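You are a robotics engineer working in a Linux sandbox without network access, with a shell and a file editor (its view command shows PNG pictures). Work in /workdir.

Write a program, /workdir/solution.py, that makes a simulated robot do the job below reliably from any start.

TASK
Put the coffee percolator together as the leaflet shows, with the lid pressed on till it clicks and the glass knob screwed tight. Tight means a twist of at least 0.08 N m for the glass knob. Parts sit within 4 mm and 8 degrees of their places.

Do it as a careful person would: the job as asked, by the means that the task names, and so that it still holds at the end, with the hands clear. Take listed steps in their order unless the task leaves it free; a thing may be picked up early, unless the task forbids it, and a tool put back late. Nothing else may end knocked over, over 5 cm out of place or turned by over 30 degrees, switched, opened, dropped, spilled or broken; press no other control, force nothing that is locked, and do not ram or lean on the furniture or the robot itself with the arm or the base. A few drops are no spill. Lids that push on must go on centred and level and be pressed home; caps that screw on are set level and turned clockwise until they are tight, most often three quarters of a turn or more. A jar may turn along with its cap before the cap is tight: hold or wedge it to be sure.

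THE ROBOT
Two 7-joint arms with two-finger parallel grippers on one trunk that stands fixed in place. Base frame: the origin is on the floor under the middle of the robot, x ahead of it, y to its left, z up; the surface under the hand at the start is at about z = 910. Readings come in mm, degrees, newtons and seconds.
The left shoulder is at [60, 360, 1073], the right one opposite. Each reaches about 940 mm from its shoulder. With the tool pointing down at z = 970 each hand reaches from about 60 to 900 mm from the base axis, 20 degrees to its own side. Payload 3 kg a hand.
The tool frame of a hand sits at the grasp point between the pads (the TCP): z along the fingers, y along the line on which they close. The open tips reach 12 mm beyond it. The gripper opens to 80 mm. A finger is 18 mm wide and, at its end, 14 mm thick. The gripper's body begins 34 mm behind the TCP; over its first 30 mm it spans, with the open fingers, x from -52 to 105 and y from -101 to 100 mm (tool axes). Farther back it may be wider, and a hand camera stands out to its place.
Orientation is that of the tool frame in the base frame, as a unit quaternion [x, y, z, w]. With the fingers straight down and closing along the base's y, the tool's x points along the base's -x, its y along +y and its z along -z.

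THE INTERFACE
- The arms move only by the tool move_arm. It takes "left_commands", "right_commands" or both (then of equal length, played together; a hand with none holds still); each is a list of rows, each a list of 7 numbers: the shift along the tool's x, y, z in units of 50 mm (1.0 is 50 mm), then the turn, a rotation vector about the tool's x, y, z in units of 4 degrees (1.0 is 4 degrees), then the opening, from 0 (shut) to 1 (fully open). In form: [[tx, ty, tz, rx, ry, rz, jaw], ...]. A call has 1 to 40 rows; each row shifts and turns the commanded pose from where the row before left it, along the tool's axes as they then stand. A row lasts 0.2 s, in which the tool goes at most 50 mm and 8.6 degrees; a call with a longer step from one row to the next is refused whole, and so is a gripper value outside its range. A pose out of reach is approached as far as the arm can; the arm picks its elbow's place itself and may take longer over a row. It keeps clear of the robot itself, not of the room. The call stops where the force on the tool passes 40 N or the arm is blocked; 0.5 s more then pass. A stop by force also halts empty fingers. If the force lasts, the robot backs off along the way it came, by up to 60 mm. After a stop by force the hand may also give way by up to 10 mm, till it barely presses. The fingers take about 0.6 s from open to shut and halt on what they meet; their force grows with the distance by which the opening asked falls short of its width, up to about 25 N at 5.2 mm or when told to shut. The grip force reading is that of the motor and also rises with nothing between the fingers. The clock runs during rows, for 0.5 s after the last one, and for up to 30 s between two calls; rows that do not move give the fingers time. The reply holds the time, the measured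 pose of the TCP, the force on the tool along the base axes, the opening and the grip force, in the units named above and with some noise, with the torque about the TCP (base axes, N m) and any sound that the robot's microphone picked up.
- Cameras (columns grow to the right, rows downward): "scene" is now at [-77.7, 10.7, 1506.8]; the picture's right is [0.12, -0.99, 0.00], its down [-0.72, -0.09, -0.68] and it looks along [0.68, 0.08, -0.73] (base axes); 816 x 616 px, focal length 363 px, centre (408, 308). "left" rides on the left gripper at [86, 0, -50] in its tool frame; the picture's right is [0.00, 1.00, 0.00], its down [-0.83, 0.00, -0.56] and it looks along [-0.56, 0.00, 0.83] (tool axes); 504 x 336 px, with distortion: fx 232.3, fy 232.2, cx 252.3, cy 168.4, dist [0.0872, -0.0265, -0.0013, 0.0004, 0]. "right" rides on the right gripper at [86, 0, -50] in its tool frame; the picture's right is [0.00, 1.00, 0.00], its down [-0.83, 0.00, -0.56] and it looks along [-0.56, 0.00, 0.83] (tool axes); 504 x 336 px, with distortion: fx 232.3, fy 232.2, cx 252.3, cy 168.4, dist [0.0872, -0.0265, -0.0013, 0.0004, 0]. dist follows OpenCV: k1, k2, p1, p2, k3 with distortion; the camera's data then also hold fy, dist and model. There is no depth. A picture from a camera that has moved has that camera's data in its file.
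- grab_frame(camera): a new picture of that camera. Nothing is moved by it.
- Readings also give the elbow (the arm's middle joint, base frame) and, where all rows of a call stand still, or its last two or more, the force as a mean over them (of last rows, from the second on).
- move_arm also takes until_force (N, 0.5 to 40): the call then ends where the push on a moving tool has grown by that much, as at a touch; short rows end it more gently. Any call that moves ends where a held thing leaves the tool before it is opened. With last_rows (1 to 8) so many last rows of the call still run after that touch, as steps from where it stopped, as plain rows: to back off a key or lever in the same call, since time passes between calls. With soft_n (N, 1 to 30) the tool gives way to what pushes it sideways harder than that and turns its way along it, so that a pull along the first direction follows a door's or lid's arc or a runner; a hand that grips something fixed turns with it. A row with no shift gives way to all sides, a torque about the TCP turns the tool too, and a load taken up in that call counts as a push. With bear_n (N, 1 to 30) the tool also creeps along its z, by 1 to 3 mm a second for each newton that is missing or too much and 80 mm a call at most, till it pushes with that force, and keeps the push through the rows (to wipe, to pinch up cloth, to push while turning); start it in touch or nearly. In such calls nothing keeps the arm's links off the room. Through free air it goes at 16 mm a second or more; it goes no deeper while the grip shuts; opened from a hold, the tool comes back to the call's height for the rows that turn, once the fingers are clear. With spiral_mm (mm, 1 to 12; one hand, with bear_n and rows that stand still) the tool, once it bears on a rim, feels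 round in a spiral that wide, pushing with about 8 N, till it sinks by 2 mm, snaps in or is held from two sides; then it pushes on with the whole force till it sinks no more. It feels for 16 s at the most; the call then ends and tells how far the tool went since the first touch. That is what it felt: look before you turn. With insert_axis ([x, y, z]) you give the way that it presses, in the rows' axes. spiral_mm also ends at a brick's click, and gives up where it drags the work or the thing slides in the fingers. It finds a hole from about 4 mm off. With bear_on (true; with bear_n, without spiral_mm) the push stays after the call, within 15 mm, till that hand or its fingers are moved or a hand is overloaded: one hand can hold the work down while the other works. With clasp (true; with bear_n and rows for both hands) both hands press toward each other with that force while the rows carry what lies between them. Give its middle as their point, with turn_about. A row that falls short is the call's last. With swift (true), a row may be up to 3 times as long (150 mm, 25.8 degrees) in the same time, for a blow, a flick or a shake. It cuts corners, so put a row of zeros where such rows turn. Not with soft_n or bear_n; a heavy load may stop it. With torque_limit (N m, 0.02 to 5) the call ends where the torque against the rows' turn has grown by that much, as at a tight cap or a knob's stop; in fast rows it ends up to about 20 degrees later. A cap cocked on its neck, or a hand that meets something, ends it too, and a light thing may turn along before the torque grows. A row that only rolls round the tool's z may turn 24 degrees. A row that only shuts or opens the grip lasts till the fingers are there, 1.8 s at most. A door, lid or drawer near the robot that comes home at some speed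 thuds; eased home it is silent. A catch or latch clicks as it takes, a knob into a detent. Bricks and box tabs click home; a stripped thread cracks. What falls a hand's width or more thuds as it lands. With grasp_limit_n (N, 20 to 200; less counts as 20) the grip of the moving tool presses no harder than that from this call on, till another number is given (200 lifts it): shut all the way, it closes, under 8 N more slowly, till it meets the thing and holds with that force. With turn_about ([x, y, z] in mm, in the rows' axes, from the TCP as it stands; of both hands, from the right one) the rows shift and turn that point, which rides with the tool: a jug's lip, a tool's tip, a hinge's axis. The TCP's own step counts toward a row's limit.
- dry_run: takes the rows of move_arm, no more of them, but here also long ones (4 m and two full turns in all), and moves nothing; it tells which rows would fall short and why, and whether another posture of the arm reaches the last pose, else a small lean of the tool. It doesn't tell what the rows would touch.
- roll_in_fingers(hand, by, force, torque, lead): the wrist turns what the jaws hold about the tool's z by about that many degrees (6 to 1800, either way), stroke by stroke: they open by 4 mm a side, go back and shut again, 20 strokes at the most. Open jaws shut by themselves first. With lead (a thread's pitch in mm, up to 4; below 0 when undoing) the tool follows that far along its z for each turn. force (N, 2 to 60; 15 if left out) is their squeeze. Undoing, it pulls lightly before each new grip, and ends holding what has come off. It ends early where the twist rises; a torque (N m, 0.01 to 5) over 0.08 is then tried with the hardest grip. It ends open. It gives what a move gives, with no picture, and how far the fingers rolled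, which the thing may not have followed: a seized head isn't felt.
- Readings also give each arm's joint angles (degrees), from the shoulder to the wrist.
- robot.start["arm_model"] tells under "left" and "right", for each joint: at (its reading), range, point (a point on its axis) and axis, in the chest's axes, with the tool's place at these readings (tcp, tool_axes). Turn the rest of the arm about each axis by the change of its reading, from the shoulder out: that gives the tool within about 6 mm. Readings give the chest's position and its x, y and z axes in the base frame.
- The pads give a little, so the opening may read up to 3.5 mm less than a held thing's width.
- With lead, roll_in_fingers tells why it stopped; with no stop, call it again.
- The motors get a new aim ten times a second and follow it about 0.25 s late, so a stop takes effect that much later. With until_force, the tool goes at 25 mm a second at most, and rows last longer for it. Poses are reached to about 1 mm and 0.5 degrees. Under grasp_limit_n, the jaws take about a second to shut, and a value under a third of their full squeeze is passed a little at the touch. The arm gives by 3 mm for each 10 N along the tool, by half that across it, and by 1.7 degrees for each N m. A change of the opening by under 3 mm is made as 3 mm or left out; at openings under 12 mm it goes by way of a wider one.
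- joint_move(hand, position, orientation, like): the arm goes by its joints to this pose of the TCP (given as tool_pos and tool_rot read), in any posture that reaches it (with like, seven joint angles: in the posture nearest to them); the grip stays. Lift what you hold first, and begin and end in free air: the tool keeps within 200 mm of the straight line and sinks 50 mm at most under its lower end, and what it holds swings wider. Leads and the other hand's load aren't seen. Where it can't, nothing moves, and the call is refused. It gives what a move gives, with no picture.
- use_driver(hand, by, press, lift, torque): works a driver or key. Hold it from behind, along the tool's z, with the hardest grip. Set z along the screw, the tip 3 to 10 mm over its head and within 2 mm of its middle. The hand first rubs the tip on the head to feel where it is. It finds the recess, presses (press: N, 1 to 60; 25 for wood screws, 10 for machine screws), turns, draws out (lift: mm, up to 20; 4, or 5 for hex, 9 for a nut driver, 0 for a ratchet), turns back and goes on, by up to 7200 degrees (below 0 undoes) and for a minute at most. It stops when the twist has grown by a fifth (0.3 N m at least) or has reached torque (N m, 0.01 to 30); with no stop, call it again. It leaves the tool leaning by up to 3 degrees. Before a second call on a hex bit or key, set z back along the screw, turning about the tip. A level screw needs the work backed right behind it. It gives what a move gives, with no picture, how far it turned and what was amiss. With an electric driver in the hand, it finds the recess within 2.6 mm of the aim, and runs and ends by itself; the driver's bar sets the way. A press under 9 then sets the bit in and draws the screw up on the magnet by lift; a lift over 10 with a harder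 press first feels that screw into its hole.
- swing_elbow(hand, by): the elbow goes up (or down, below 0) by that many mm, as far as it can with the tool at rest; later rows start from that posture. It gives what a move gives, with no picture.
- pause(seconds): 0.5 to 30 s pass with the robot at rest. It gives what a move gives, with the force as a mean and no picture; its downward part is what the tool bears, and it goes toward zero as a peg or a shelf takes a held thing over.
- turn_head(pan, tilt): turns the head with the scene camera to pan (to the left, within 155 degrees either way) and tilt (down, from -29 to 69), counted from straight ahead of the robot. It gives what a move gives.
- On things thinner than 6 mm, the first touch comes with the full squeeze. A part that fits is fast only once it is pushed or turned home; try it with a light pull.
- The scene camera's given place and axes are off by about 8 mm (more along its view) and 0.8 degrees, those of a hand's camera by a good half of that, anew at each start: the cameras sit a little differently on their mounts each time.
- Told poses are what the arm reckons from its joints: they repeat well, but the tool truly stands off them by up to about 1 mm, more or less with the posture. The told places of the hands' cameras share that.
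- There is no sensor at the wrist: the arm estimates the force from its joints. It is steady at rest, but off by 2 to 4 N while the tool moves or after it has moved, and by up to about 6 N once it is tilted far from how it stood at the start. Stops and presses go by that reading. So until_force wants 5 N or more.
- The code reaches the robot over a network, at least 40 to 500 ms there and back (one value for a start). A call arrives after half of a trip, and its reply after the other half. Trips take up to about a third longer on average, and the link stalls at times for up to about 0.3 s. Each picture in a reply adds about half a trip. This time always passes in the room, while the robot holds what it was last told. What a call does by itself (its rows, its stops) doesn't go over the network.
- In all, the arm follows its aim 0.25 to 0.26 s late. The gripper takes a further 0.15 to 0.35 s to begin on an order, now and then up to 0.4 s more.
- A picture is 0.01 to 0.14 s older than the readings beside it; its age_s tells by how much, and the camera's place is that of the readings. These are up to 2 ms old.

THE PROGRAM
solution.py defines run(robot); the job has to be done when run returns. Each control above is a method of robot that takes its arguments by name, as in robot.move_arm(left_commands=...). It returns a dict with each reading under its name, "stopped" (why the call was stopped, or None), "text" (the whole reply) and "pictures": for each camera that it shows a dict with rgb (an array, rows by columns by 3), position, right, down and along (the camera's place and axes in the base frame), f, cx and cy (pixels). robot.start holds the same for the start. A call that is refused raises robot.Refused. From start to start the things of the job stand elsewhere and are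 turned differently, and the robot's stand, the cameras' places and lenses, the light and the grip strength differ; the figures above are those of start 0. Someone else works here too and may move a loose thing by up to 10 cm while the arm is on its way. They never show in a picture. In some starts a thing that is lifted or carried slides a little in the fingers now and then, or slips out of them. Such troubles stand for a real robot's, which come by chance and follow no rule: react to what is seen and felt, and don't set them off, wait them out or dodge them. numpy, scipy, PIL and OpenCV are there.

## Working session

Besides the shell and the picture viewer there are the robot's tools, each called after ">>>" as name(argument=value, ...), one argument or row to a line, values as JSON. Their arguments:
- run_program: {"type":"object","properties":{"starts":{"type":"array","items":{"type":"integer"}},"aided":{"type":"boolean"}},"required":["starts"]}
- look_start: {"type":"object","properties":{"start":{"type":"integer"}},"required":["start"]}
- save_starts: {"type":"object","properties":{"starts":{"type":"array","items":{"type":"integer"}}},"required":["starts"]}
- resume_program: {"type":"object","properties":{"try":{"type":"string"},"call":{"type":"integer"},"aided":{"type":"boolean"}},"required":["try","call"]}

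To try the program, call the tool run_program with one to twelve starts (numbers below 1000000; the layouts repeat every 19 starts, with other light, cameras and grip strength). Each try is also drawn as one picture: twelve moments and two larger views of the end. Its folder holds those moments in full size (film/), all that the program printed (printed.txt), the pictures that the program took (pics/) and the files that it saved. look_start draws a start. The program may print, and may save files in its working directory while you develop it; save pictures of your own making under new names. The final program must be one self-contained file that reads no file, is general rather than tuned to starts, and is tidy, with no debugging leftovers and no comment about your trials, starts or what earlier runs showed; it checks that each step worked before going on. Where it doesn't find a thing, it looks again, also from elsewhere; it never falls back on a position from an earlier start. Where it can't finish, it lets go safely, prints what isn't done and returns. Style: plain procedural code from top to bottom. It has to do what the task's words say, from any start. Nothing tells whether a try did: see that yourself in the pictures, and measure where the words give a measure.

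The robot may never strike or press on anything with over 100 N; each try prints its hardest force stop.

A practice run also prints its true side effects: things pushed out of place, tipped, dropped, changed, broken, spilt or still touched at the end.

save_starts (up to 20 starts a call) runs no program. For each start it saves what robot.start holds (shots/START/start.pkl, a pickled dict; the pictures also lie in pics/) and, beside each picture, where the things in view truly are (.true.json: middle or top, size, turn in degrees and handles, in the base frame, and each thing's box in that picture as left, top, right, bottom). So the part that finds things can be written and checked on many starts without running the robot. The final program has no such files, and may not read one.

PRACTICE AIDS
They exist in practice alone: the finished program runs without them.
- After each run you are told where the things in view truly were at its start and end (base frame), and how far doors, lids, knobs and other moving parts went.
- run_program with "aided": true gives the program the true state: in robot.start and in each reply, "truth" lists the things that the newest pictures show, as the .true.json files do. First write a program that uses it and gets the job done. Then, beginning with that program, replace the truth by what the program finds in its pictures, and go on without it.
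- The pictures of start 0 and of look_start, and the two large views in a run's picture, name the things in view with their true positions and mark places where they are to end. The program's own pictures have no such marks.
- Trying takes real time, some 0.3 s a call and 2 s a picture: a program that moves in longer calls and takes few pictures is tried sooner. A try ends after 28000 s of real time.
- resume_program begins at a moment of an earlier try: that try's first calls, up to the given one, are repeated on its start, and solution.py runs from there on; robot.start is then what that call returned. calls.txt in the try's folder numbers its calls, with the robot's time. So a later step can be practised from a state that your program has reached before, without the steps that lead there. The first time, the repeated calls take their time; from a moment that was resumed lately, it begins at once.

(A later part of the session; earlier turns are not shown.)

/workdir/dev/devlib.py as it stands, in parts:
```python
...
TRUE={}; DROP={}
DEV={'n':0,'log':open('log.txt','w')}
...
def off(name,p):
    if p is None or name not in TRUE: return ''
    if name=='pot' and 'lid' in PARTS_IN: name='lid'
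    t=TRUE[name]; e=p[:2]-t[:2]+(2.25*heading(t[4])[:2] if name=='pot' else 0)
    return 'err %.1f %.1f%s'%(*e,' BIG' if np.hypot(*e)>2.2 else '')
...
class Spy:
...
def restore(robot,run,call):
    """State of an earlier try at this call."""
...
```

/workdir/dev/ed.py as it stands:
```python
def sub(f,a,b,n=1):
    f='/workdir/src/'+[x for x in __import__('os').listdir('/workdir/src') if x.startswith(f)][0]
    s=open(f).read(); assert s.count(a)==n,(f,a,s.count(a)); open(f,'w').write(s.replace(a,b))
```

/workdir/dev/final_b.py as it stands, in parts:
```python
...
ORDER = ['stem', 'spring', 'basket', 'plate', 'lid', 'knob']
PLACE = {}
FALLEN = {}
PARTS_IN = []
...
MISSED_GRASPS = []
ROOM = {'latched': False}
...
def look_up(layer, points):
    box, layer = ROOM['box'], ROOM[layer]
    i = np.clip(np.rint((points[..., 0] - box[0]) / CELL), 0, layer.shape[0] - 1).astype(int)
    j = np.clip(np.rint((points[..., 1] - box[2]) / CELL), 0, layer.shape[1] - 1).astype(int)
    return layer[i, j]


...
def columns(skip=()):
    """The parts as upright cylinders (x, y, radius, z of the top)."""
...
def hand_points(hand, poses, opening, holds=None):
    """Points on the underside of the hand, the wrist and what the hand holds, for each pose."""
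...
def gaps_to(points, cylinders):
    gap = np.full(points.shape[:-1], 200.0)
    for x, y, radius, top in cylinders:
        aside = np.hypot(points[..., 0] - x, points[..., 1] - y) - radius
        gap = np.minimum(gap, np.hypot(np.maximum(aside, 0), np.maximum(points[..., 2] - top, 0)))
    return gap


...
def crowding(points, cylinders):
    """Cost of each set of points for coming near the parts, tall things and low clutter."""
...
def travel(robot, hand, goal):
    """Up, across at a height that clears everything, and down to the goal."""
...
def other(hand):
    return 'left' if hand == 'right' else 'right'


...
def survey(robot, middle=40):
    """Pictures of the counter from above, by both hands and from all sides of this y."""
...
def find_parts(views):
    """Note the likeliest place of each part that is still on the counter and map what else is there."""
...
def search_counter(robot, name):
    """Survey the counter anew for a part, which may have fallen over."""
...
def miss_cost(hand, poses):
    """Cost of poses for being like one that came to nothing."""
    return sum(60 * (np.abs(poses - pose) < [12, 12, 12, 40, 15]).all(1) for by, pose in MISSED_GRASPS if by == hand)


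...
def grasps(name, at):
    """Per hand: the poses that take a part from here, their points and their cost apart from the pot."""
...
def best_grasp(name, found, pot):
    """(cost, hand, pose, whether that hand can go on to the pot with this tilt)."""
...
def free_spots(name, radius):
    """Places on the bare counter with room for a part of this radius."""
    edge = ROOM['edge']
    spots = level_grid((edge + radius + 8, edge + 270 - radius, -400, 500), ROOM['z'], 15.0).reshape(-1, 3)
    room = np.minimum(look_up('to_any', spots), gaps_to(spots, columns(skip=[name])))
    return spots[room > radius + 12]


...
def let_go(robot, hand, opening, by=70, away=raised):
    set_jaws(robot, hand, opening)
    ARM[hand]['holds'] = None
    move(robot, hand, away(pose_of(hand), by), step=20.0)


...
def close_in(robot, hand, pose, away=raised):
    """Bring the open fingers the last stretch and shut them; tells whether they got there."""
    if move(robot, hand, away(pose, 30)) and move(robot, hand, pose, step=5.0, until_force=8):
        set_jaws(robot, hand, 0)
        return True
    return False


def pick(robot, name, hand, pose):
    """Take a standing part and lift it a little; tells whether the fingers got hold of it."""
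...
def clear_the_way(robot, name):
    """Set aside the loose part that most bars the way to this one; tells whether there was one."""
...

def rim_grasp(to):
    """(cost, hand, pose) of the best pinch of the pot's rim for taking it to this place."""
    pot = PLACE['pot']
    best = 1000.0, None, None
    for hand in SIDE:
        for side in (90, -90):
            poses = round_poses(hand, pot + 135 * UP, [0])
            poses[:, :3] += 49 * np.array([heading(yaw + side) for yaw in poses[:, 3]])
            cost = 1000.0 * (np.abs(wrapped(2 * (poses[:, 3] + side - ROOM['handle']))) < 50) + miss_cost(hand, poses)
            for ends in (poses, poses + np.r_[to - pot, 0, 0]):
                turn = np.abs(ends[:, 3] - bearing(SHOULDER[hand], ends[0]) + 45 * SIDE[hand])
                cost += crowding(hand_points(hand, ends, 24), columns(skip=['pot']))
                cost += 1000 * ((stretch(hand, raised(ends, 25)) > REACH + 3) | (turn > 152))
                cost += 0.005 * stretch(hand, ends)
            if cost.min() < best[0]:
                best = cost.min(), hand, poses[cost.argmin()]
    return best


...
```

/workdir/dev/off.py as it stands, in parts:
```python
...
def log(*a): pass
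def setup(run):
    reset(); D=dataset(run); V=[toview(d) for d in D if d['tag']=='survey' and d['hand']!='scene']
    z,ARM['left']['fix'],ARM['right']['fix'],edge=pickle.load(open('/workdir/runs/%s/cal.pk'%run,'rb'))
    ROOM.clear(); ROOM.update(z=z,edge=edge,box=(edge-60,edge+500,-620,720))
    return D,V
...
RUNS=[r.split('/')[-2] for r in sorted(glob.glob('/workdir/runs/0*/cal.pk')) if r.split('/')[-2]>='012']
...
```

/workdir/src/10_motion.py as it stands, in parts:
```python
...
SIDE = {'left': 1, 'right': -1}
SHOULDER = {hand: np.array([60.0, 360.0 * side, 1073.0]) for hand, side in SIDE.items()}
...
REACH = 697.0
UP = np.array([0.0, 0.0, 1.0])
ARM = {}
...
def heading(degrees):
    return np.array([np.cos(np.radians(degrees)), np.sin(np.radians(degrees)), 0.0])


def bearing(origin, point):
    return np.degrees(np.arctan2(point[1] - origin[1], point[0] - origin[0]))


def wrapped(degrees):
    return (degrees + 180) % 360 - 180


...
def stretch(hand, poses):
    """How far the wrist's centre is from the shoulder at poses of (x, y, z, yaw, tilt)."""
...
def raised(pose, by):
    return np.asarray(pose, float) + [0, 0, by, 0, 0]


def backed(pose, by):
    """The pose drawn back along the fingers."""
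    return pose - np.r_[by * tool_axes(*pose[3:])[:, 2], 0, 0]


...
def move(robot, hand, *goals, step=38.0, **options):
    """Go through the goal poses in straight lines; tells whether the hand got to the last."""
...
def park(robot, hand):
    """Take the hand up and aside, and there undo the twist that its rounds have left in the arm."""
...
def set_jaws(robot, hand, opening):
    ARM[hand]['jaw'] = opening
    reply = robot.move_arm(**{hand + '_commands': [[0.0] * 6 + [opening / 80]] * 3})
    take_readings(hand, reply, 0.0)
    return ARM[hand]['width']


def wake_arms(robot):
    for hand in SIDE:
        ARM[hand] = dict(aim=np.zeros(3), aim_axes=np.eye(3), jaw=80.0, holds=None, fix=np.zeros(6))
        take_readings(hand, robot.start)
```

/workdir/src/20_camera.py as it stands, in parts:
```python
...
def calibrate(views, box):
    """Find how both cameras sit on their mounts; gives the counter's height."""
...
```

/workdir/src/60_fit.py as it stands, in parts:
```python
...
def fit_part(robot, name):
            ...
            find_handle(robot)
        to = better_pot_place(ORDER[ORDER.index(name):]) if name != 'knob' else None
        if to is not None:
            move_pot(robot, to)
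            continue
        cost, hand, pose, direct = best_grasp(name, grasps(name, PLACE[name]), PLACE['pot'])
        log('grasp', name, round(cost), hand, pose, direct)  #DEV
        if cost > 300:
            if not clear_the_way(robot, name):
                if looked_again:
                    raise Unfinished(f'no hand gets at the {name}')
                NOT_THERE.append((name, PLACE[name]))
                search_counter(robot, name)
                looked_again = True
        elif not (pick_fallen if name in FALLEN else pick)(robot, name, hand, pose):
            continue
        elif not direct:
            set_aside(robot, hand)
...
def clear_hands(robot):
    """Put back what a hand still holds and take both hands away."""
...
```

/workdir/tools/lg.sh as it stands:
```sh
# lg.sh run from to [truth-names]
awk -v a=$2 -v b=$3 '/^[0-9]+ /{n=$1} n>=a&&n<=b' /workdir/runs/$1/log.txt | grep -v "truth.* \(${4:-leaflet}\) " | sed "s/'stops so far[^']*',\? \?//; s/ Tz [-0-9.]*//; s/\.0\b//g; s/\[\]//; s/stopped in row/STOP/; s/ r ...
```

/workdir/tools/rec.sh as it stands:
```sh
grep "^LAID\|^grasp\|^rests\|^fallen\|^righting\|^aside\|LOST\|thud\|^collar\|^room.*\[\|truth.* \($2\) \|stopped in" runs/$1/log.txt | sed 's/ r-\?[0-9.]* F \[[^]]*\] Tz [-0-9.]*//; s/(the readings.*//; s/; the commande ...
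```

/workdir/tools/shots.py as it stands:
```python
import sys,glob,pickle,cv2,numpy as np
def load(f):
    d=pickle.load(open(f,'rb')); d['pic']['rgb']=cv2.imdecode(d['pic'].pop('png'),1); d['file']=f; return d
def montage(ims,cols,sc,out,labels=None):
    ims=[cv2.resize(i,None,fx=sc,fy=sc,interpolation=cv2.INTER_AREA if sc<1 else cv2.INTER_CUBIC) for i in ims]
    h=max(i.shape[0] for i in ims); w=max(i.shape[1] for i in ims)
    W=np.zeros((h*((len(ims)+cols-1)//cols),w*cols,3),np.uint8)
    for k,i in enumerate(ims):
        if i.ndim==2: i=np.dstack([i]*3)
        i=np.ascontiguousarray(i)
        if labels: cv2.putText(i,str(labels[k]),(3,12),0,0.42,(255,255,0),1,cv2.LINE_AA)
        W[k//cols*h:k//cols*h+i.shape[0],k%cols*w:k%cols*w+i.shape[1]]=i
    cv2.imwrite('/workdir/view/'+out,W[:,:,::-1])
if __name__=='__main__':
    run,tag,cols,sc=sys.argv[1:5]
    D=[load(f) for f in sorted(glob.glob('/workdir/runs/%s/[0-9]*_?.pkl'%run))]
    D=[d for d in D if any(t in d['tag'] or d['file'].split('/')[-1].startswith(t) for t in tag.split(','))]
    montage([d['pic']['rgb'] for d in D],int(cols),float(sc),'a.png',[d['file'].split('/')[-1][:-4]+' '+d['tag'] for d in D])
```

```bash
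cd /workdir; cat dev/off.py; cat dev/x11.py
```

```text
import sys,glob,time,os
sys.path.insert(0,'/workdir/tools')
from shots import *
for f in sorted(glob.glob('/workdir/src/[0-9]*.py')): exec(compile(open(f).read(),f,'exec'))
np.set_printoptions(precision=2,suppress=True,linewidth=170)
def dataset(run,tag=''):
    D=[load(f) for f in sorted(glob.glob('/workdir/runs/%s/[0-9]*_?.pkl'%run))]
    return [d for d in D if any(d['tag'].startswith(t) for t in tag.split(','))]
def reset():
    for h in SIDE: ARM[h]=dict(fix=np.zeros(6),holds=None)
def toview(d):
    h=d['hand']; fix=ARM[h]['fix']; ARM[h]=dict(d['arm']); ARM[h]['fix']=fix
    v=prepare(d['pic'],h); v['d']=d; return v
def log(*a): pass
def setup(run):
    reset(); D=dataset(run); V=[toview(d) for d in D if d['tag']=='survey' and d['hand']!='scene']
    z,ARM['left']['fix'],ARM['right']['fix'],edge=pickle.load(open('/workdir/runs/%s/cal.pk'%run,'rb'))
    ROOM.clear(); ROOM.update(z=z,edge=edge,box=(edge-60,edge+500,-620,720))
    return D,V
HALF={'pot':67.5,'stem':66,'spring':8,'basket':22.5,'plate':8,'lid':15.5,'knob':15.5}
def tfoot(T,name):
    t=T[name]; p=np.array([t[0],t[1],t[2]-HALF[name]],float)
    if p[2]<912: p[2]=ROOM['z']
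    if name=='pot': p-=2.25*heading(t[4])
    return p
def truth_place(T):
    PLACE.clear()
    for n in PARTS: PLACE[n]=tfoot(T,n)
    ROOM['handle']=T['pot'][4]
RUNS=[r.split('/')[-2] for r in sorted(glob.glob('/workdir/runs/0*/cal.pk')) if r.split('/')[-2]>='012']
def crop(v,p,half,size=150):
    u=project(v,p); s=size/(2*half*v['f']/((p-camera_pose(v)[0])@camera_pose(v)[1][:,2]))
    M=np.array([[s,0,size/2-s*u[0]],[0,s,size/2-s*u[1]]]); return cv2.warpAffine(v['rgb'],M,(size,size),flags=cv2.INTER_CUBIC),M
def lay(robot,name,rng):
    for _ in range(3):
        best=1e9,None,None
        for hand,(poses,points,cost) in grasps(name,PLACE[name]).items():
            cost=cost+gap_cost(gaps_to(points,pot_columns(PLACE['pot'])).min(-1))+5*(poses[:,4]+46)
            if cost.min()<best[0]: best=cost.min(),hand,poses[cost.argmin()]
        cost,hand,pose=best
        if cost<300 and pick(robot,name,hand,pose): break
    else: return
    spots=free_spots(name,45); spots=spots[(np.linalg.norm(spots-SHOULDER[hand],axis=1)<720)&(spots[:,0]>ROOM['edge']+70)]
    for _ in range(400):
        at=spots[rng.integers(len(spots))]; goal=np.r_[at+{'basket':41,'spring':40}[name]*UP,bearing(SHOULDER[hand],at)+SIDE[hand]*rng.uniform(-170,90),{'basket':40,'spring':36}[name]]
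        if stretch(hand,raised(goal,40))<REACH and crowding(hand_points(hand,goal,40),columns(skip=[name]))[0]<8: break
    travel(robot,hand,raised(goal,40)); move(robot,hand,goal,step=5.0); let_go(robot,hand,PARTS[name]['opening'],50,backed); robot.pause(seconds=3)
    log('LAID',name); search_counter(robot,name); print(name,'rest',TRUE[name],name in FALLEN)
def run(robot):
    robot=Spy(robot); wake_arms(robot); rng=np.random.default_rng(int(robot.start['left_tool_pos'][1]*10)%1000)
    views=ROOM['first']=survey(robot); ROOM['z']=calibrate(views,ROOM['box'])[0]
    pickle.dump((ROOM['z'], ARM['left']['fix'], ARM['right']['fix'], ROOM['edge']), open('cal.pk', 'wb'))
    find_parts(views)
    try:
        for name in ORDER[:3]:
            if name!='stem': lay(robot,name,rng)
            fit_part(robot,name)
    except Unfinished as e: print('Not done',e)
    clear_hands(robot); log('END', ROOM['latched'], {k: v for k, v in TRUE.items() if k != 'leaflet'})
```

```bash
cd /workdir; cat > dev/t50.py <<'E'
exec(open('/workdir/dev/off.py').read())
import copy
rng=np.random.default_rng(0); S=[]
for run in [r for r in RUNS if r[:3] in('045','047')]:
    D,V=setup(run); PARTS_IN.clear(); find_parts(V[:14]); base=dict(PLACE); n=0; res=[]
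    room={k:ROOM[k] for k in ROOM if k!='first'}
    cases=[]
    while n<25:
        p=base['stem']+rng.uniform()**2*(base['pot']-base['stem'])+np.r_[rng.normal(0,70,2),0]; yaw=rng.uniform(0,360)
        axes=Rotation.from_euler('ZY',[yaw,101.5],degrees=True).as_matrix(); foot=p-66*heading(yaw)+28.5*UP
        pts=np.array([foot+h*axes[:,2] for h in range(0,133,11)]+[foot+25*s*axes[:,1] for s in(1,-1)])
        PLACE.update(base); FALLEN.clear()
        if gaps_to(pts,columns(skip=['stem'])).min()<4 or look_up('to_any',pts).min()<1 or pts[:,0].min()<ROOM['edge']+5: continue
        n+=1; PLACE['stem']=foot; FALLEN['stem']=axes
        c=best_grasp('stem',grasps('stem',foot),PLACE['pot'])[0]; r='.'
        if c>300:
            r='X'
            for nb in ORDER[1:]:
                at=PLACE.pop(nb); c2=best_grasp('stem',grasps('stem',foot),PLACE['pot'])[0]; PLACE[nb]=at
                if c2<300: r='c'
            if r=='X' and best_grasp('stem',grasps('stem',foot),PLACE['pot']+[900,0,0])[0]<300: r='p'
        res.append(r); cases.append((foot,axes,r))
    print(run,''.join(res)); S.append((run,room,base,cases))
pickle.dump(S,open('/workdir/dev/stemcases.pk','wb'))
from collections import Counter
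print(Counter(c[2] for s in S for c in s[3]))
E
time python dev/t50.py
```

```text
045_start134 ..p.....ppppp.p.pp..pcpp.
045_start135 .XpX.p......X.XX..XX..pX.
045_start136 ..pp..p......p..p...p....
045_start137 pcppcc.....Xpp..ppp.p.c..
045_start138 p.ppp.p.....pX....p.....c
045_start139 c..p....p...c..p..p.cp...
045_start140 pX..p........X........p..
045_start141 Xcp.Xpccpcpp.pp..p....p..
047_start141 pp.cc..cX.XcXcpp.Xpc..XXX
047_start142 ..p.p.....pp....p........
047_start143 ..c.ccX.c.Xc..cc..X.cXpc.
047_start144 p.....X.XX.....cc....X..X
047_start145 ..p..p.....p.......p.cp..
047_start146 .c...ccp.cpp.p...pp.pXc.c
047_start147 .X..X.c....pp..X...c.cX..
047_start148 ..p.c..pcpp..pp.p.pcp.p..
Counter({'.': 232, 'p': 90, 'c': 43, 'X': 35})
real	5m59.476s
user	6m5.893s
sys	0m7.497s
```

```bash
cd /workdir; cat > dev/t51.py <<'E'
exec(open('/workdir/dev/off.py').read())
from collections import Counter
S=pickle.load(open('/workdir/dev/stemcases.pk','rb')); C=Counter()
for run,room,base,cases in S:
    ROOM.clear(); ROOM.update(room)
    for foot,axes,r in cases:
        if r=='.': continue
        PLACE.update(base); PLACE['stem']=foot; FALLEN['stem']=axes; out=[]
        for turns,opening,back in (((0,180),76,4),((90,270),30,21)):
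            best=1e9
            for hand in SIDE:
                middle=bearing(SHOULDER[hand],foot)-47*SIDE[hand]
                ts=[wrapped(bearing((0,0),axes[:,2])+f-middle) for f in turns]
                poses=np.array([backed(np.r_[foot+2.5*axes[:,2],middle+t,tilt],back) for t in ts if abs(t)<150 for tilt in range(-48,37,12)])
                pts=hand_points(hand,poses,opening)
                cost=crowding(pts,columns(skip=['stem']))+1000*(stretch(hand,raised(poses,45))>REACH)+1000*(pts[...,2].min(1)<ROOM['z']+3)
                best=min(best,cost.min())
            out.append(bool(best<300))
        C[(r,*out)]+=1
for k in sorted(C): print(k,C[k])
E
time python dev/t51.py
```

```text
('X', False, False) 4
('X', False, True) 11
('X', True, False) 2
('X', True, True) 18
('c', False, False) 10
('c', False, True) 13
('c', True, False) 1
('c', True, True) 19
('p', False, False) 5
('p', False, True) 26
('p', True, False) 3
('p', True, True) 56
real	0m1.385s
user	0m1.502s
sys	0m0.044s
```

```bash
cd /workdir; python - <<'E'
exec(open('dev/ed.py').read())
sub('50','''def rim_grasp(to):''','''def hand_cost(hand, poses, opening, name):
    """Cost of poses for nearing things other than this part or the ends of the arm's reach and the wrist's turn."""
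    poses = np.atleast_2d(poses)
    turn = np.abs(poses[:, 3] - bearing(SHOULDER[hand], poses[0]) + 45 * SIDE[hand])
    beyond = (stretch(hand, raised(poses, 25)) > REACH + 3) | (turn > 152)
    return crowding(hand_points(hand, poses, opening), columns(skip=[name])) + 1000 * beyond


def foot_grasp():
    """(cost, hand, pose, opening) of the best grip on the fallen stem's foot, across its rim or on its faces."""
    foot, axis = PLACE['stem'], FALLEN['stem'][:, 2]
    options = []
    for hand in SIDE:
        middle = bearing(SHOULDER[hand], foot) - 45 * SIDE[hand]
        for turn, opening, back in ((0, 78, 4), (180, 78, 4), (90, 32, 22), (270, 32, 22)):
            yaw = middle + wrapped(bearing((0, 0), axis) + turn - middle)
            poses = np.array([backed(np.r_[foot + 3 * axis, yaw, tilt], back) for tilt in range(-36, 25, 12)])
            cost = hand_cost(hand, poses, opening, 'stem') + miss_cost(hand, poses) + 0.3 * np.abs(poses[:, 4])
            options.append((cost.min(), hand, poses[cost.argmin()], opening))
    return min(options, key=lambda option: option[0])


def laying_pose(hand, pose, opening):
    """Where the hand that has the stem's foot in this pose lays it down so that it can be righted, or None."""
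    foot, axes = PLACE['stem'], FALLEN['stem']
    best = 250.0, None
    for at in free_spots('stem', 29)[::7]:
        for turn in range(-240, 241, 40):
            spin = Rotation.from_euler('Z', turn, degrees=True).as_matrix()
            PLACE['stem'], FALLEN['stem'] = at + 30 * UP, spin @ axes
            goal = np.r_[PLACE['stem'] + spin @ (pose[:3] - foot), pose[3] + turn, pose[4]]
            shaft = at + np.outer(range(0, 150, 20), heading(bearing((0, 0), axes[:, 2]) + turn))
            room = gaps_to(shaft, columns(skip=['stem'])), look_up('to_any', shaft), shaft[:, 0] - ROOM['edge']
            if np.min(room) > 18 and (cost := hand_cost(hand, goal, opening, 'stem')[0]) < best[0]:
                cost += best_grasp('stem', grasps('stem', PLACE['stem']), PLACE['pot'])[0]
                best = min(best, (cost, goal), key=lambda option: option[0])
    PLACE['stem'], FALLEN['stem'] = foot, axes
    return best[1]


def draw_out(robot):
    """Draw the fallen stem out foot first and lay it in the open; tells whether there was a way to try."""
    cost, hand, pose, opening = foot_grasp()
    goal = laying_pose(hand, pose, opening) if cost < 300 else None
    log('draw', round(cost), hand, pose, opening, goal)  #DEV
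    if goal is None:
        return False
    back = np.r_[heading(bearing(FALLEN['stem'][:, 2], (0, 0))), 0, 0]
    way = raised(pose + np.outer(range(0, 120, 10), back), 5)
    room = np.minimum(gaps_to(way[:, :3] - 30 * UP, columns(skip=['stem'])), look_up('to_any', way))
    free = (room > min(room[0] - 2, 35)) & (hand_cost(hand, way, opening, 'stem') < 300)
    drawn = way[max(np.cumprod(free).sum() - 1, 0)]
    park(robot, other(hand))
    set_jaws(robot, hand, opening)
    there = travel(robot, hand, raised(backed(pose, 40), 40))
    if there and close_in(robot, hand, pose, backed) and ARM[hand]['width'] > 2:
        move(robot, hand, way[0], drawn, step=10.0)
        if move(robot, hand, *[raised(end, 1230 - end[2]) for end in (drawn, goal)], raised(goal, 25)):
            move(robot, hand, goal, step=3.0, until_force=6)
    MISSED_GRASPS.append((hand, pose))
    let_go(robot, hand, opening, 50, backed)
    search_counter(robot, 'stem')
    return True


def rim_grasp(to):''')
sub('50','''                turn = np.abs(ends[:, 3] - bearing(SHOULDER[hand], ends[0]) + 45 * SIDE[hand])
                cost += crowding(hand_points(hand, ends, 24), columns(skip=['pot']))
                cost += 1000 * ((stretch(hand, raised(ends, 25)) > REACH + 3) | (turn > 152))
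                cost += 0.005 * stretch(hand, ends)
''','''                cost += hand_cost(hand, ends, 24, 'pot') + 0.005 * stretch(hand, ends)
''')
sub('60','''            if not clear_the_way(robot, name):
''','''            if not clear_the_way(robot, name) and not (name == 'stem' and name in FALLEN and draw_out(robot)):
''')
E
cat > dev/t52.py <<'E'
exec(open('/workdir/dev/off.py').read())
from collections import Counter
S=pickle.load(open('/workdir/dev/stemcases.pk','rb')); C=Counter()
for run,room,base,cases in S:
    ROOM.clear(); ROOM.update(room)
    for foot,axes,r in [c for c in cases if c[2]=='X'][:2]+[c for c in cases if c[2]=='p'][:1]:
        PLACE.update(base); PLACE['stem']=foot; FALLEN['stem']=axes; t=time.time()
        cost,hand,pose,opening=foot_grasp(); goal=laying_pose(hand,pose,opening) if cost<300 else None
        print(run[-3:],r,round(cost),hand[0],opening,pose.round(),None if goal is None else goal.round(),round(time.time()-t,1))
E
python --version; time python dev/t52.py; cat build_exp.sh
```

```text
Python 3.13.15
134 p 17 l 32 [548. 136. 958. -89.  24.] [ 537. -185.  960. -129.   24.] 0.3
135 X 359 l 32 [820. 560. 958. 113. -24.] None 0.0
135 X 340 l 78 [ 879.  504.  942. -176.  -24.] None 0.0
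135 p 1 l 32 [825. 400. 960. -19.   0.] [ 629.  -82.  962. -179.    0.] 0.5
136 p 3 r 32 [483.  72. 959. -46.   0.] [ 563. -385.  961.  -86.    0.] 0.8
137 X 4 l 32 [763. 344. 959.  74.   0.] [ 626.  -88.  960. -166.    0.] 0.5
137 p 1 l 78 [637. 159. 941.   5.   0.] [626. -88. 942. -75.   0.] 0.4
138 X 0 l 78 [524. 279. 941. -30.   0.] [ 502.  362.  943. -110.    0.] 1.3
138 p 16 l 32 [615. 261. 958.  41. -24.] [568. 402. 959. -39. -24.] 1.1
139 p 347 l 32 [ 838.  -36.  956. -211.  -36.] None 0.0
140 X 6 l 32 [686. 510. 960.  62.   0.] [543. 380. 961. -98.   0.] 1.0
140 X 1 l 32 [710. 487. 960.  79.   0.] [573. 350. 961. -81.   0.] 0.9
140 p 3 r 78 [501. 262. 942.  -2.   0.] [ 672. -309.  943.  158.    0.] 1.0
141 X 16 l 32 [723. 146. 957. -85.  24.] [ 680. -166.  959.  -85.   24.] 0.2
141 X 347 l 32 [ 654.  312.  959. -107.    0.] None 0.0
141 p 7 l 32 [828. 169. 959. -77.  12.] [647. -60. 960.  43.  12.] 0.2
141 X 1 l 32 [658. 198. 959. -33.   0.] [ 634.  -88.  961. -153.    0.] 0.3
141 X 337 l 32 [612. 331. 957.  76.  24.] None 0.0
141 p 1 l 32 [633. 137. 959. -74.   0.] [ 634.  -88.  961. -154.    0.] 0.2
142 p 1 l 78 [610. 307. 942. -83.   0.] [ 658.  319.  943. -163.    0.] 0.8
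143 X 11 l 32 [506. 441. 958.  79.  24.] [520. -63. 960.  39.  24.] 0.8
143 X 7 l 32 [587. 370. 959. -68. -12.] [657. 369. 961.  92. -12.] 1.0
143 p 7 l 32 [702. 222. 959. -95.  12.] [ 657. -140.  961.  -95.   12.] 0.8
144 X 3 l 32 [620. 413. 960. -59.   0.] [ 636.  393.  961. -139.    0.] 0.6
144 X 2 l 78 [632. 411. 942. 105.   0.] [562. 424. 943. -15.   0.] 0.6
144 p 5 l 32 [671. 300. 960. -62.   0.] [606. 423. 961.  58.   0.] 0.6
145 p 1 l 78 [731. 305. 942. -99.   0.] [640. -28. 943. -99.   0.] 0.9
146 X 7 l 78 [617. 430. 942.  34.   0.] [ 484. -280.  943.   -6.    0.] 0.6
146 p 330 l 78 [601. 415. 942. -59.   0.] None 0.0
147 X 18 l 32 [634. 406. 958.  97.  24.] [ 657. -234.  960.  -23.   24.] 0.7
147 X 12 l 78 [800.  79. 942. -39.  12.] [ 815.  333.  943. -119.   12.] 0.8
147 p 7 l 32 [740. 141. 960. -18.   0.] [815. 332. 962. -18.   0.] 1.0
148 p 1 l 32 [815. 341. 960.  10.   0.] [768. 349. 961. -70.   0.] 0.8
cd /workdir; cat src/[0-9]*.py dev/devlib.py dev/$1 > solution.py
real	0m18.952s
user	0m18.712s
sys	0m0.432s
```

```bash
cd /workdir; cat > dev/x14.py <<'E'
def run(robot):
    robot=Spy(robot); restore(robot,'049_start201',34)
    try:
        search_counter(robot,'stem'); print(TRUE['stem'],'stem' in FALLEN)
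        if 'stem' in FALLEN: fit_part(robot,'stem')
    except Unfinished as e: print('Not done',e)
    clear_hands(robot); log('END', ROOM['latched'], {k: v for k, v in TRUE.items() if k != 'leaflet'})
E
sh build_exp.sh x14.py
```

```text
(no output)
```

>>> resume_program(
  try="048_start201",
  call=48,
  aided=true,
)

```text
start 201: the program crashed; ended at 125 s after 0 calls; force stops 0; side effects: none; picture: runs/050_start201/film.png
truly, at the start (base frame, mm): percolator pot middle [613.0, 135.0, 977.0], turned -178.0 degrees; pump stem middle [647.0, 434.0, 976.0], turned -65.0 degrees; basket spring middle [688.0, 236.0, 918.0], turned 11.0 degrees; coffee basket middle [590.0, 317.0, 933.0], turned 73.0 degrees; spreader plate middle [591.0, 11.0, 918.0], turned 90.0 degrees; percolator lid middle [635.0, -126.0, 925.0], turned -96.0 degrees; glass knob middle [539.0, -224.0, 925.0], turned 38.0 degrees; probe thermometer middle [790.0, -75.0, 920.0], turned -90.0 degrees; thermometer button middle [790.0, 14.0, 933.0], slid to -0.0 (shut 0.0, open 4.0); orange half middle [815.0, -250.0, 928.0], turned -90.0 degrees; wednesday lid of the morning pill organizer middle [795.0, 270.0, 936.0], turned to -0.0 degrees (shut 0.0, open 110.0); tuesday lid of the morning pill organizer middle [795.0, 306.0, 936.0], turned to -0.0 degrees (shut 0.0, open 110.0); thursday lid of the morning pill organizer middle [795.0, 234.0, 936.0], turned to -0.0 degrees (shut 0.0, open 110.0); monday lid of the morning pill organizer middle [795.0, 342.0, 936.0], turned to -0.0 degrees (shut 0.0, open 110.0); friday lid of the morning pill organizer middle [795.0, 198.0, 936.0], turned to -0.0 degrees (shut 0.0, open 110.0); sunday lid of the morning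 pill organizer middle [795.0, 378.0, 936.0], turned to -0.0 degrees (shut 0.0, open 110.0)
truly, at the end (base frame, mm): percolator pot middle [613.0, 135.0, 977.0], turned -178.0 degrees; pump stem middle [592.0, 551.0, 928.0], turned 169.0 degrees; basket spring middle [688.0, 236.0, 918.0], turned 11.0 degrees; coffee basket middle [590.0, 317.0, 933.0], turned 73.0 degrees; spreader plate middle [591.0, 11.0, 918.0], turned 90.0 degrees; percolator lid middle [635.0, -126.0, 925.0], turned -96.0 degrees; glass knob middle [539.0, -224.0, 925.0], turned 38.0 degrees; salad plate middle [595.0, -610.0, 921.0], turned -90.0 degrees
truly, parts that move: thermometer button slides from 0 (shut) to 4 (open) mm: -0 at the start, -0 to -0 on the way, -0 at the end; wednesday lid of the morning pill organizer turns from 0 (shut) to 110 (open) degrees: -0 at the start, -0 to -0 on the way, -0 at the end; tuesday lid of the morning pill organizer turns from 0 (shut) to 110 (open) degrees: -0 at the start, -0 to -0 on the way, -0 at the end; thursday lid of the morning pill organizer turns from 0 (shut) to 110 (open) degrees: -0 at the start, -0 to -0 on the way, -0 at the end; monday lid of the morning pill organizer turns from 0 (shut) to 110 (open) degrees: -0 at the start, -0 to -0 on the way, -0 at the end; friday lid of the morning pill organizer turns from 0 (shut) to 110 (open) degrees: -0 at the start, -0 to -0 on the way, -0 at the end; sunday lid of the morning pill organizer turns from 0 (shut) to 110 (open) degrees: -0 at the start, -0 to -0 on the way, -0 at the end; saturday lid of the morning pill organizer turns from 0 (shut) to 110 (open) degrees: -0 at the start, -0 to -0 on the way, -0 at the end
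Traceback (most recent call last):
  File "solution.py", line 1624, in run
    robot=Spy(robot); restore(robot,'049_start201',34)
                      ~~~~~~~^^^^^^^^^^^^^^^^^^^^^^^^^
  File "solution.py", line 1620, in restore
    ROOM['handle']=TRUE['pot'][4]; ROOM['handle_seen_at']=PLACE['pot']; ROOM['latched']='knob' in PARTS_IN
                                                          ~~~~~^^^^^^^
KeyError: 'pot'
```

```bash
cd /workdir; sed -i "s/'049_start201',34/'049_start201',38/" dev/x14.py; sh build_exp.sh x14.py
```

```text
(no output)
```

>>> resume_program(
  try="048_start201",
  call=48,
  aided=true,
)

```text
start 201: the program ran to its end; ended at 442 s after 111 calls; force stops 0; side effects: none; picture: runs/051_start201/film.png
truly, at the start (base frame, mm): percolator pot middle [613.0, 135.0, 977.0], turned -178.0 degrees; pump stem middle [647.0, 434.0, 976.0], turned -65.0 degrees; basket spring middle [688.0, 236.0, 918.0], turned 11.0 degrees; coffee basket middle [590.0, 317.0, 933.0], turned 73.0 degrees; spreader plate middle [591.0, 11.0, 918.0], turned 90.0 degrees; percolator lid middle [635.0, -126.0, 925.0], turned -96.0 degrees; glass knob middle [539.0, -224.0, 925.0], turned 38.0 degrees; probe thermometer middle [790.0, -75.0, 920.0], turned -90.0 degrees; thermometer button middle [790.0, 14.0, 933.0], slid to -0.0 (shut 0.0, open 4.0); orange half middle [815.0, -250.0, 928.0], turned -90.0 degrees; wednesday lid of the morning pill organizer middle [795.0, 270.0, 936.0], turned to -0.0 degrees (shut 0.0, open 110.0); tuesday lid of the morning pill organizer middle [795.0, 306.0, 936.0], turned to -0.0 degrees (shut 0.0, open 110.0); thursday lid of the morning pill organizer middle [795.0, 234.0, 936.0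], turned to -0.0 degrees (shut 0.0, open 110.0); monday lid of the morning pill organizer middle [795.0, 342.0, 936.0], turned to -0.0 degrees (shut 0.0, open 110.0); friday lid of the morning pill organizer middle [795.0, 198.0, 936.0], turned to -0.0 degrees (shut 0.0, open 110.0); sunday lid of the morning pill organizer middle [795.0, 378.0, 936.0], turned to -0.0 degrees (shut 0.0, open 110.0)
truly, at the end (base frame, mm): percolator pot middle [613.0, 135.0, 977.0], turned -178.0 degrees; pump stem middle [617.0, 136.0, 980.0], turned 163.0 degrees; basket spring middle [688.0, 236.0, 918.0], turned 11.0 degrees; coffee basket middle [590.0, 317.0, 933.0], turned 73.0 degrees; spreader plate middle [591.0, 11.0, 918.0], turned 90.0 degrees; percolator lid middle [635.0, -126.0, 925.0], turned -96.0 degrees; glass knob middle [539.0, -224.0, 925.0], turned 38.0 degrees; salad plate middle [595.0, -610.0, 921.0], turned -90.0 degrees
truly, parts that move: thermometer button slides from 0 (shut) to 4 (open) mm: -0 at the start, -0 to -0 on the way, -0 at the end; wednesday lid of the morning pill organizer turns from 0 (shut) to 110 (open) degrees: -0 at the start, -0 to -0 on the way, -0 at the end; tuesday lid of the morning pill organizer turns from 0 (shut) to 110 (open) degrees: -0 at the start, -0 to -0 on the way, -0 at the end; thursday lid of the morning pill organizer turns from 0 (shut) to 110 (open) degrees: -0 at the start, -0 to -0 on the way, -0 at the end; monday lid of the morning pill organizer turns from 0 (shut) to 110 (open) degrees: -0 at the start, -0 to -0 on the way, -0 at the end; friday lid of the morning pill organizer turns from 0 (shut) to 110 (open) degrees: -0 at the start, -0 to -0 on the way, -0 at the end; sunday lid of the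 morning pill organizer turns from 0 (shut) to 110 (open) degrees: -0 at the start, -0 to -0 on the way, -0 at the end; saturday lid of the morning pill organizer turns from 0 (shut) to 110 (open) degrees: -0 at the start, -0 to -0 on the way, -0 at the end
[592.0, 551.0, 928.0, 100, 169.0] True
```

```bash
cd /workdir; W=170 sh tools/lg.sh 051_start201 30 200 "leaflet\|pot\|plate\|lid\|knob\|spring\|basket" | grep -v "survey\| 12[0-9][0-9.]*\] y" | sed 's/(the readings.*//; s/ F \[[^]]*\]//' | head -70
```

```text
found 184 {'pot': ([614, 134], 0.88), 'lid': ([636, -125], 0.79), 'basket': ([590, 316], 0.83), 'plate': ([590, 12], 0.74), 'stem': ([806, 506], 0.27), 'knob': ([541, -22
fallen stem [41.9 41.9 41.9 41.9 41.9 41.9 41.9 41.9] [600.2 528.3 909.9 108.9 101.9]
room 486 366 None
grasp stem 442 left [590.5 556.7 925.9 108.9 -44. ] False
draw 12 left [613.9 488.6 941.  108.9  24. ] 78 [ 597.3 -250.3  943.   -11.1   24. ]
35 l [619.2, 473.2, 1017.7] y-251 t24.1 w 79.5 t 241.8 J-7,10,3  
36 l [617.7, 477.6, 968.7] y-251 t24 w 79.5 t 243.1 J0,14,-5  
37 l [613.7, 489.2, 941.3] y-251 t24.1 w 79.5 t 245.4 J-1,16,-6 {'until_force': 8} 
38 l [613.8, 489.1, 941.5] y-251 t23.9 w 56.4 t 247.6 J-1,15,-6  
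39 l [646.4, 394.2, 947] y-251 t23.9 w 56.4 t 250.7 J29,22,-28  
40 l [597.3, -249.8, 967.1] y-11 t23.9 w 56.4 t 258.4 J51,46,-1  
41 l [597, -249.8, 943.2] y-11 t23.9 w 56.4 t 261.1 J51,47,-1 {'until_force': 6} 
42 l [597, -249.8, 943.3] y-11 t23.9 w 78.5 t 262.8 J51,47,-1  
43 l [577.1, -246, 988.5] y-11 t23.9 w 78.5 t 264.3 J52,41,-1  
   truth 048_l stem [670, -309, 926, 101, -92] [876, 977]
found 184 {'pot': ([616, 134], 0.87), 'lid': ([636, -125], 0.77), 'basket': ([590, 316], 0.83), 'plate': ([590, 12], 0.74), 'stem': ([676, 559], 0.25), 'knob': ([540, -22
fallen stem [58.9 58.2 58.9 58.9 58.9 58.9 46.8 58.9] [ 652.1 -314.7  909.9   23.   101.9]
room 109 -11 None
grasp stem 65 right [ 679.3 -303.2  926.4   23.   -36. ] False
80 r [698.6, -295.3, 996.4] y23 t-36.2 w 30.4 t 370 J11,49,-4  
81 shot 081_r pick_fallen stem 
82 r [694.8, -296, 950.9] y23 t-36.2 w 30.4 t 371.6 J11,49,-4  
83 r [679, -303.2, 926.8] y23 t-36.2 w 30.4 t 373.7 J11,46,-4 {'until_force': 8} 
84 r [679, -303.1, 926.9] y23 t-36.2 w 6.9 t 375.6 J11,46,-4  
righting 55 [ -9.  -0. -76.] -75.00952365237016
85 r [678.9, -302.8, 967.1] y23 t-36.1 w 6.9 t 377.3 J11,43,-4  
aside stem 12 [ 596.  -295.   909.9] [ 599.5 -286.8  985.9   66.9   55. ]
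86 r [599.3, -286.8, 1010.7] y67 t55.2 w 6.9 t 382.4 J0,1,-3  
87 r [598.9, -286.9, 990.3] y67 t55.1 w 6.9 t 385 J0,3,-2 {'until_force': 6} ["STOP 9 (right hand): the force on the tool changed by as much as was aske
88 r [599, -286.9, 990.3] y67 t55.1 w 30 t 386.7 J0,3,-3  
89 r [598.8, -286.7, 1059.6] y67 t55 w 30 t 388.4 J-1,-3,-3  
room 56 -64 None
grasp stem 11 right [ 596.  -295.  1031.5   66.9  -12. ] True
90 r [598.8, -286.7, 1059.5] y67 t55 w 30 t 390.6 J-1,-3,-3  
91 r [596.1, -295.7, 1181.8] y67 t-12.2 w 30 t 394.8 J-1,0,12  
92 shot 092_r come_over stem 
   truth 092_r stem [595, -298, 976, 0, 40] [910, 1042]
spot stem 0.43 [ 595.  -297.5  909.9] err 0 0.5
93 r [595.7, -297.3, 1086.2] y67 t-12.3 w 30 t 397.1 J-1,1,11  
94 shot 094_r come_over stem 
spot stem 0.46 [ 595.4 -297.8  909.9] err 0.4 0.2
95 r [595.7, -298.1, 1061.6] y67 t-11.8 w 30 t 398.6 J-1,2,11  
96 r [595.6, -297.4, 1031] y67 t-11.8 w 30 t 400.9 J-1,4,11 {'until_force': 8} 
97 r [595.7, -297.7, 1031.2] y67 t-12.2 w 7.9 t 402.6 J-1,4,11  
98 r [595.3, -297.7, 1056.8] y67 t-12.2 w 7.9 t 404.1 J-1,3,11  
100 shot 100_r put_in stem 
   truth 100_r stem [541, 118, 1174, 0, 164] [1108, 1240]
spot pot 0.8 [615.4 135.9 909.9] err 0.1 0.8
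101 r [616, 136.3, 1175.1] y-169 t-12.1 w 7.9 t 413 J24,33,29  
102 shot 102_r put_in stem 
   truth 102_r stem [616, 136, 1120, 0, 164] [1054, 1186]
103 r [616.5, 135.7, 1079] y-169 t-12 w 7.9 t 422 J22,33,29 {'until_force': 6} 
104 r [616.1, 136, 1035.2] y-169 t-12 w 7.9 t 426.5 J21,34,28 {'until_force': 6} 
depth stem 0 [0.5 0.1]
105 shot 105_r put_in stem 
   truth 105_r stem [617, 136, 980, 0, 163] [914, 1046]
106 r [616, 135.8, 1034.7] y-169 t-12 w 30 t 428.5 J21,34,28  
107 r [616.5, 135.6, 1079.8] y-169 t-12 w 30 t 430 J21,33,29  
108 r [572.5, 126.8, 1143.7] y-169 t-12 w 30 t 431.9 J20,24,31  
109 shot 109_r look_at_seat stem 
spot pot 0.74 [616.6 135.9 909.9] err 1.4 0.8
tip 0.55 [0.8 0.2 0. ] err 0.4 0.1
END False {'pot': [613, 135, 977, 0, -178], 'stem': [617, 136, 980, 0, 163], 'basket': [590, 317, 933, 0, 73], 'plate': [591, 11, 918, 0, 90], 'lid': [635, -126, 925, 0, 
```

```bash
cd /workdir; python - <<'E'
exec(open('dev/ed.py').read())
sub('50','''            room = gaps_to(shaft, columns(skip=['stem'])), look_up('to_any', shaft), shaft[:, 0] - ROOM['edge']
''','''            room = gaps_to(shaft, columns(skip=['stem'])), look_up('to_any', shaft), shaft[:, 0] - ROOM['edge'] - 35
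''')
E
cat > dev/x13.py <<'E'
def run(robot):
    robot=Spy(robot); wake_arms(robot); rng=np.random.default_rng(int(robot.start['left_tool_pos'][1]*10)%1000)
    views=ROOM['first']=survey(robot); ROOM['z']=calibrate(views,ROOM['box'])
    pickle.dump((ROOM['z'], ARM['left']['fix'], ARM['right']['fix'], ROOM['edge']), open('cal.pk', 'wb'))
    find_parts(views)
    try:
        for _ in range(3):
            cost,hand,pose,_=best_grasp('stem',grasps('stem',PLACE['stem']),PLACE['pot'])
            if pick(robot,'stem',hand,pose): break
        g=raised(pose,rng.uniform(70,170)); g[4]-=8; g[0]=max(g[0],ROOM['edge']+110); move(robot,hand,raised(pose,g[2]-pose[2]),g); let_go(robot,hand,30); robot.pause(seconds=3)
        search_counter(robot,'stem'); print(TRUE['stem'],'stem' in FALLEN)
        if 'stem' in FALLEN: print('drew',draw_out(robot),TRUE['stem'])
        fit_part(robot,'stem')
    except Unfinished as e: print('Not done',e)
    clear_hands(robot); log('END', ROOM['latched'], {k: v for k, v in TRUE.items() if k != 'leaflet'})
E
sh build_exp.sh x13.py
```

```text
(no output)
```

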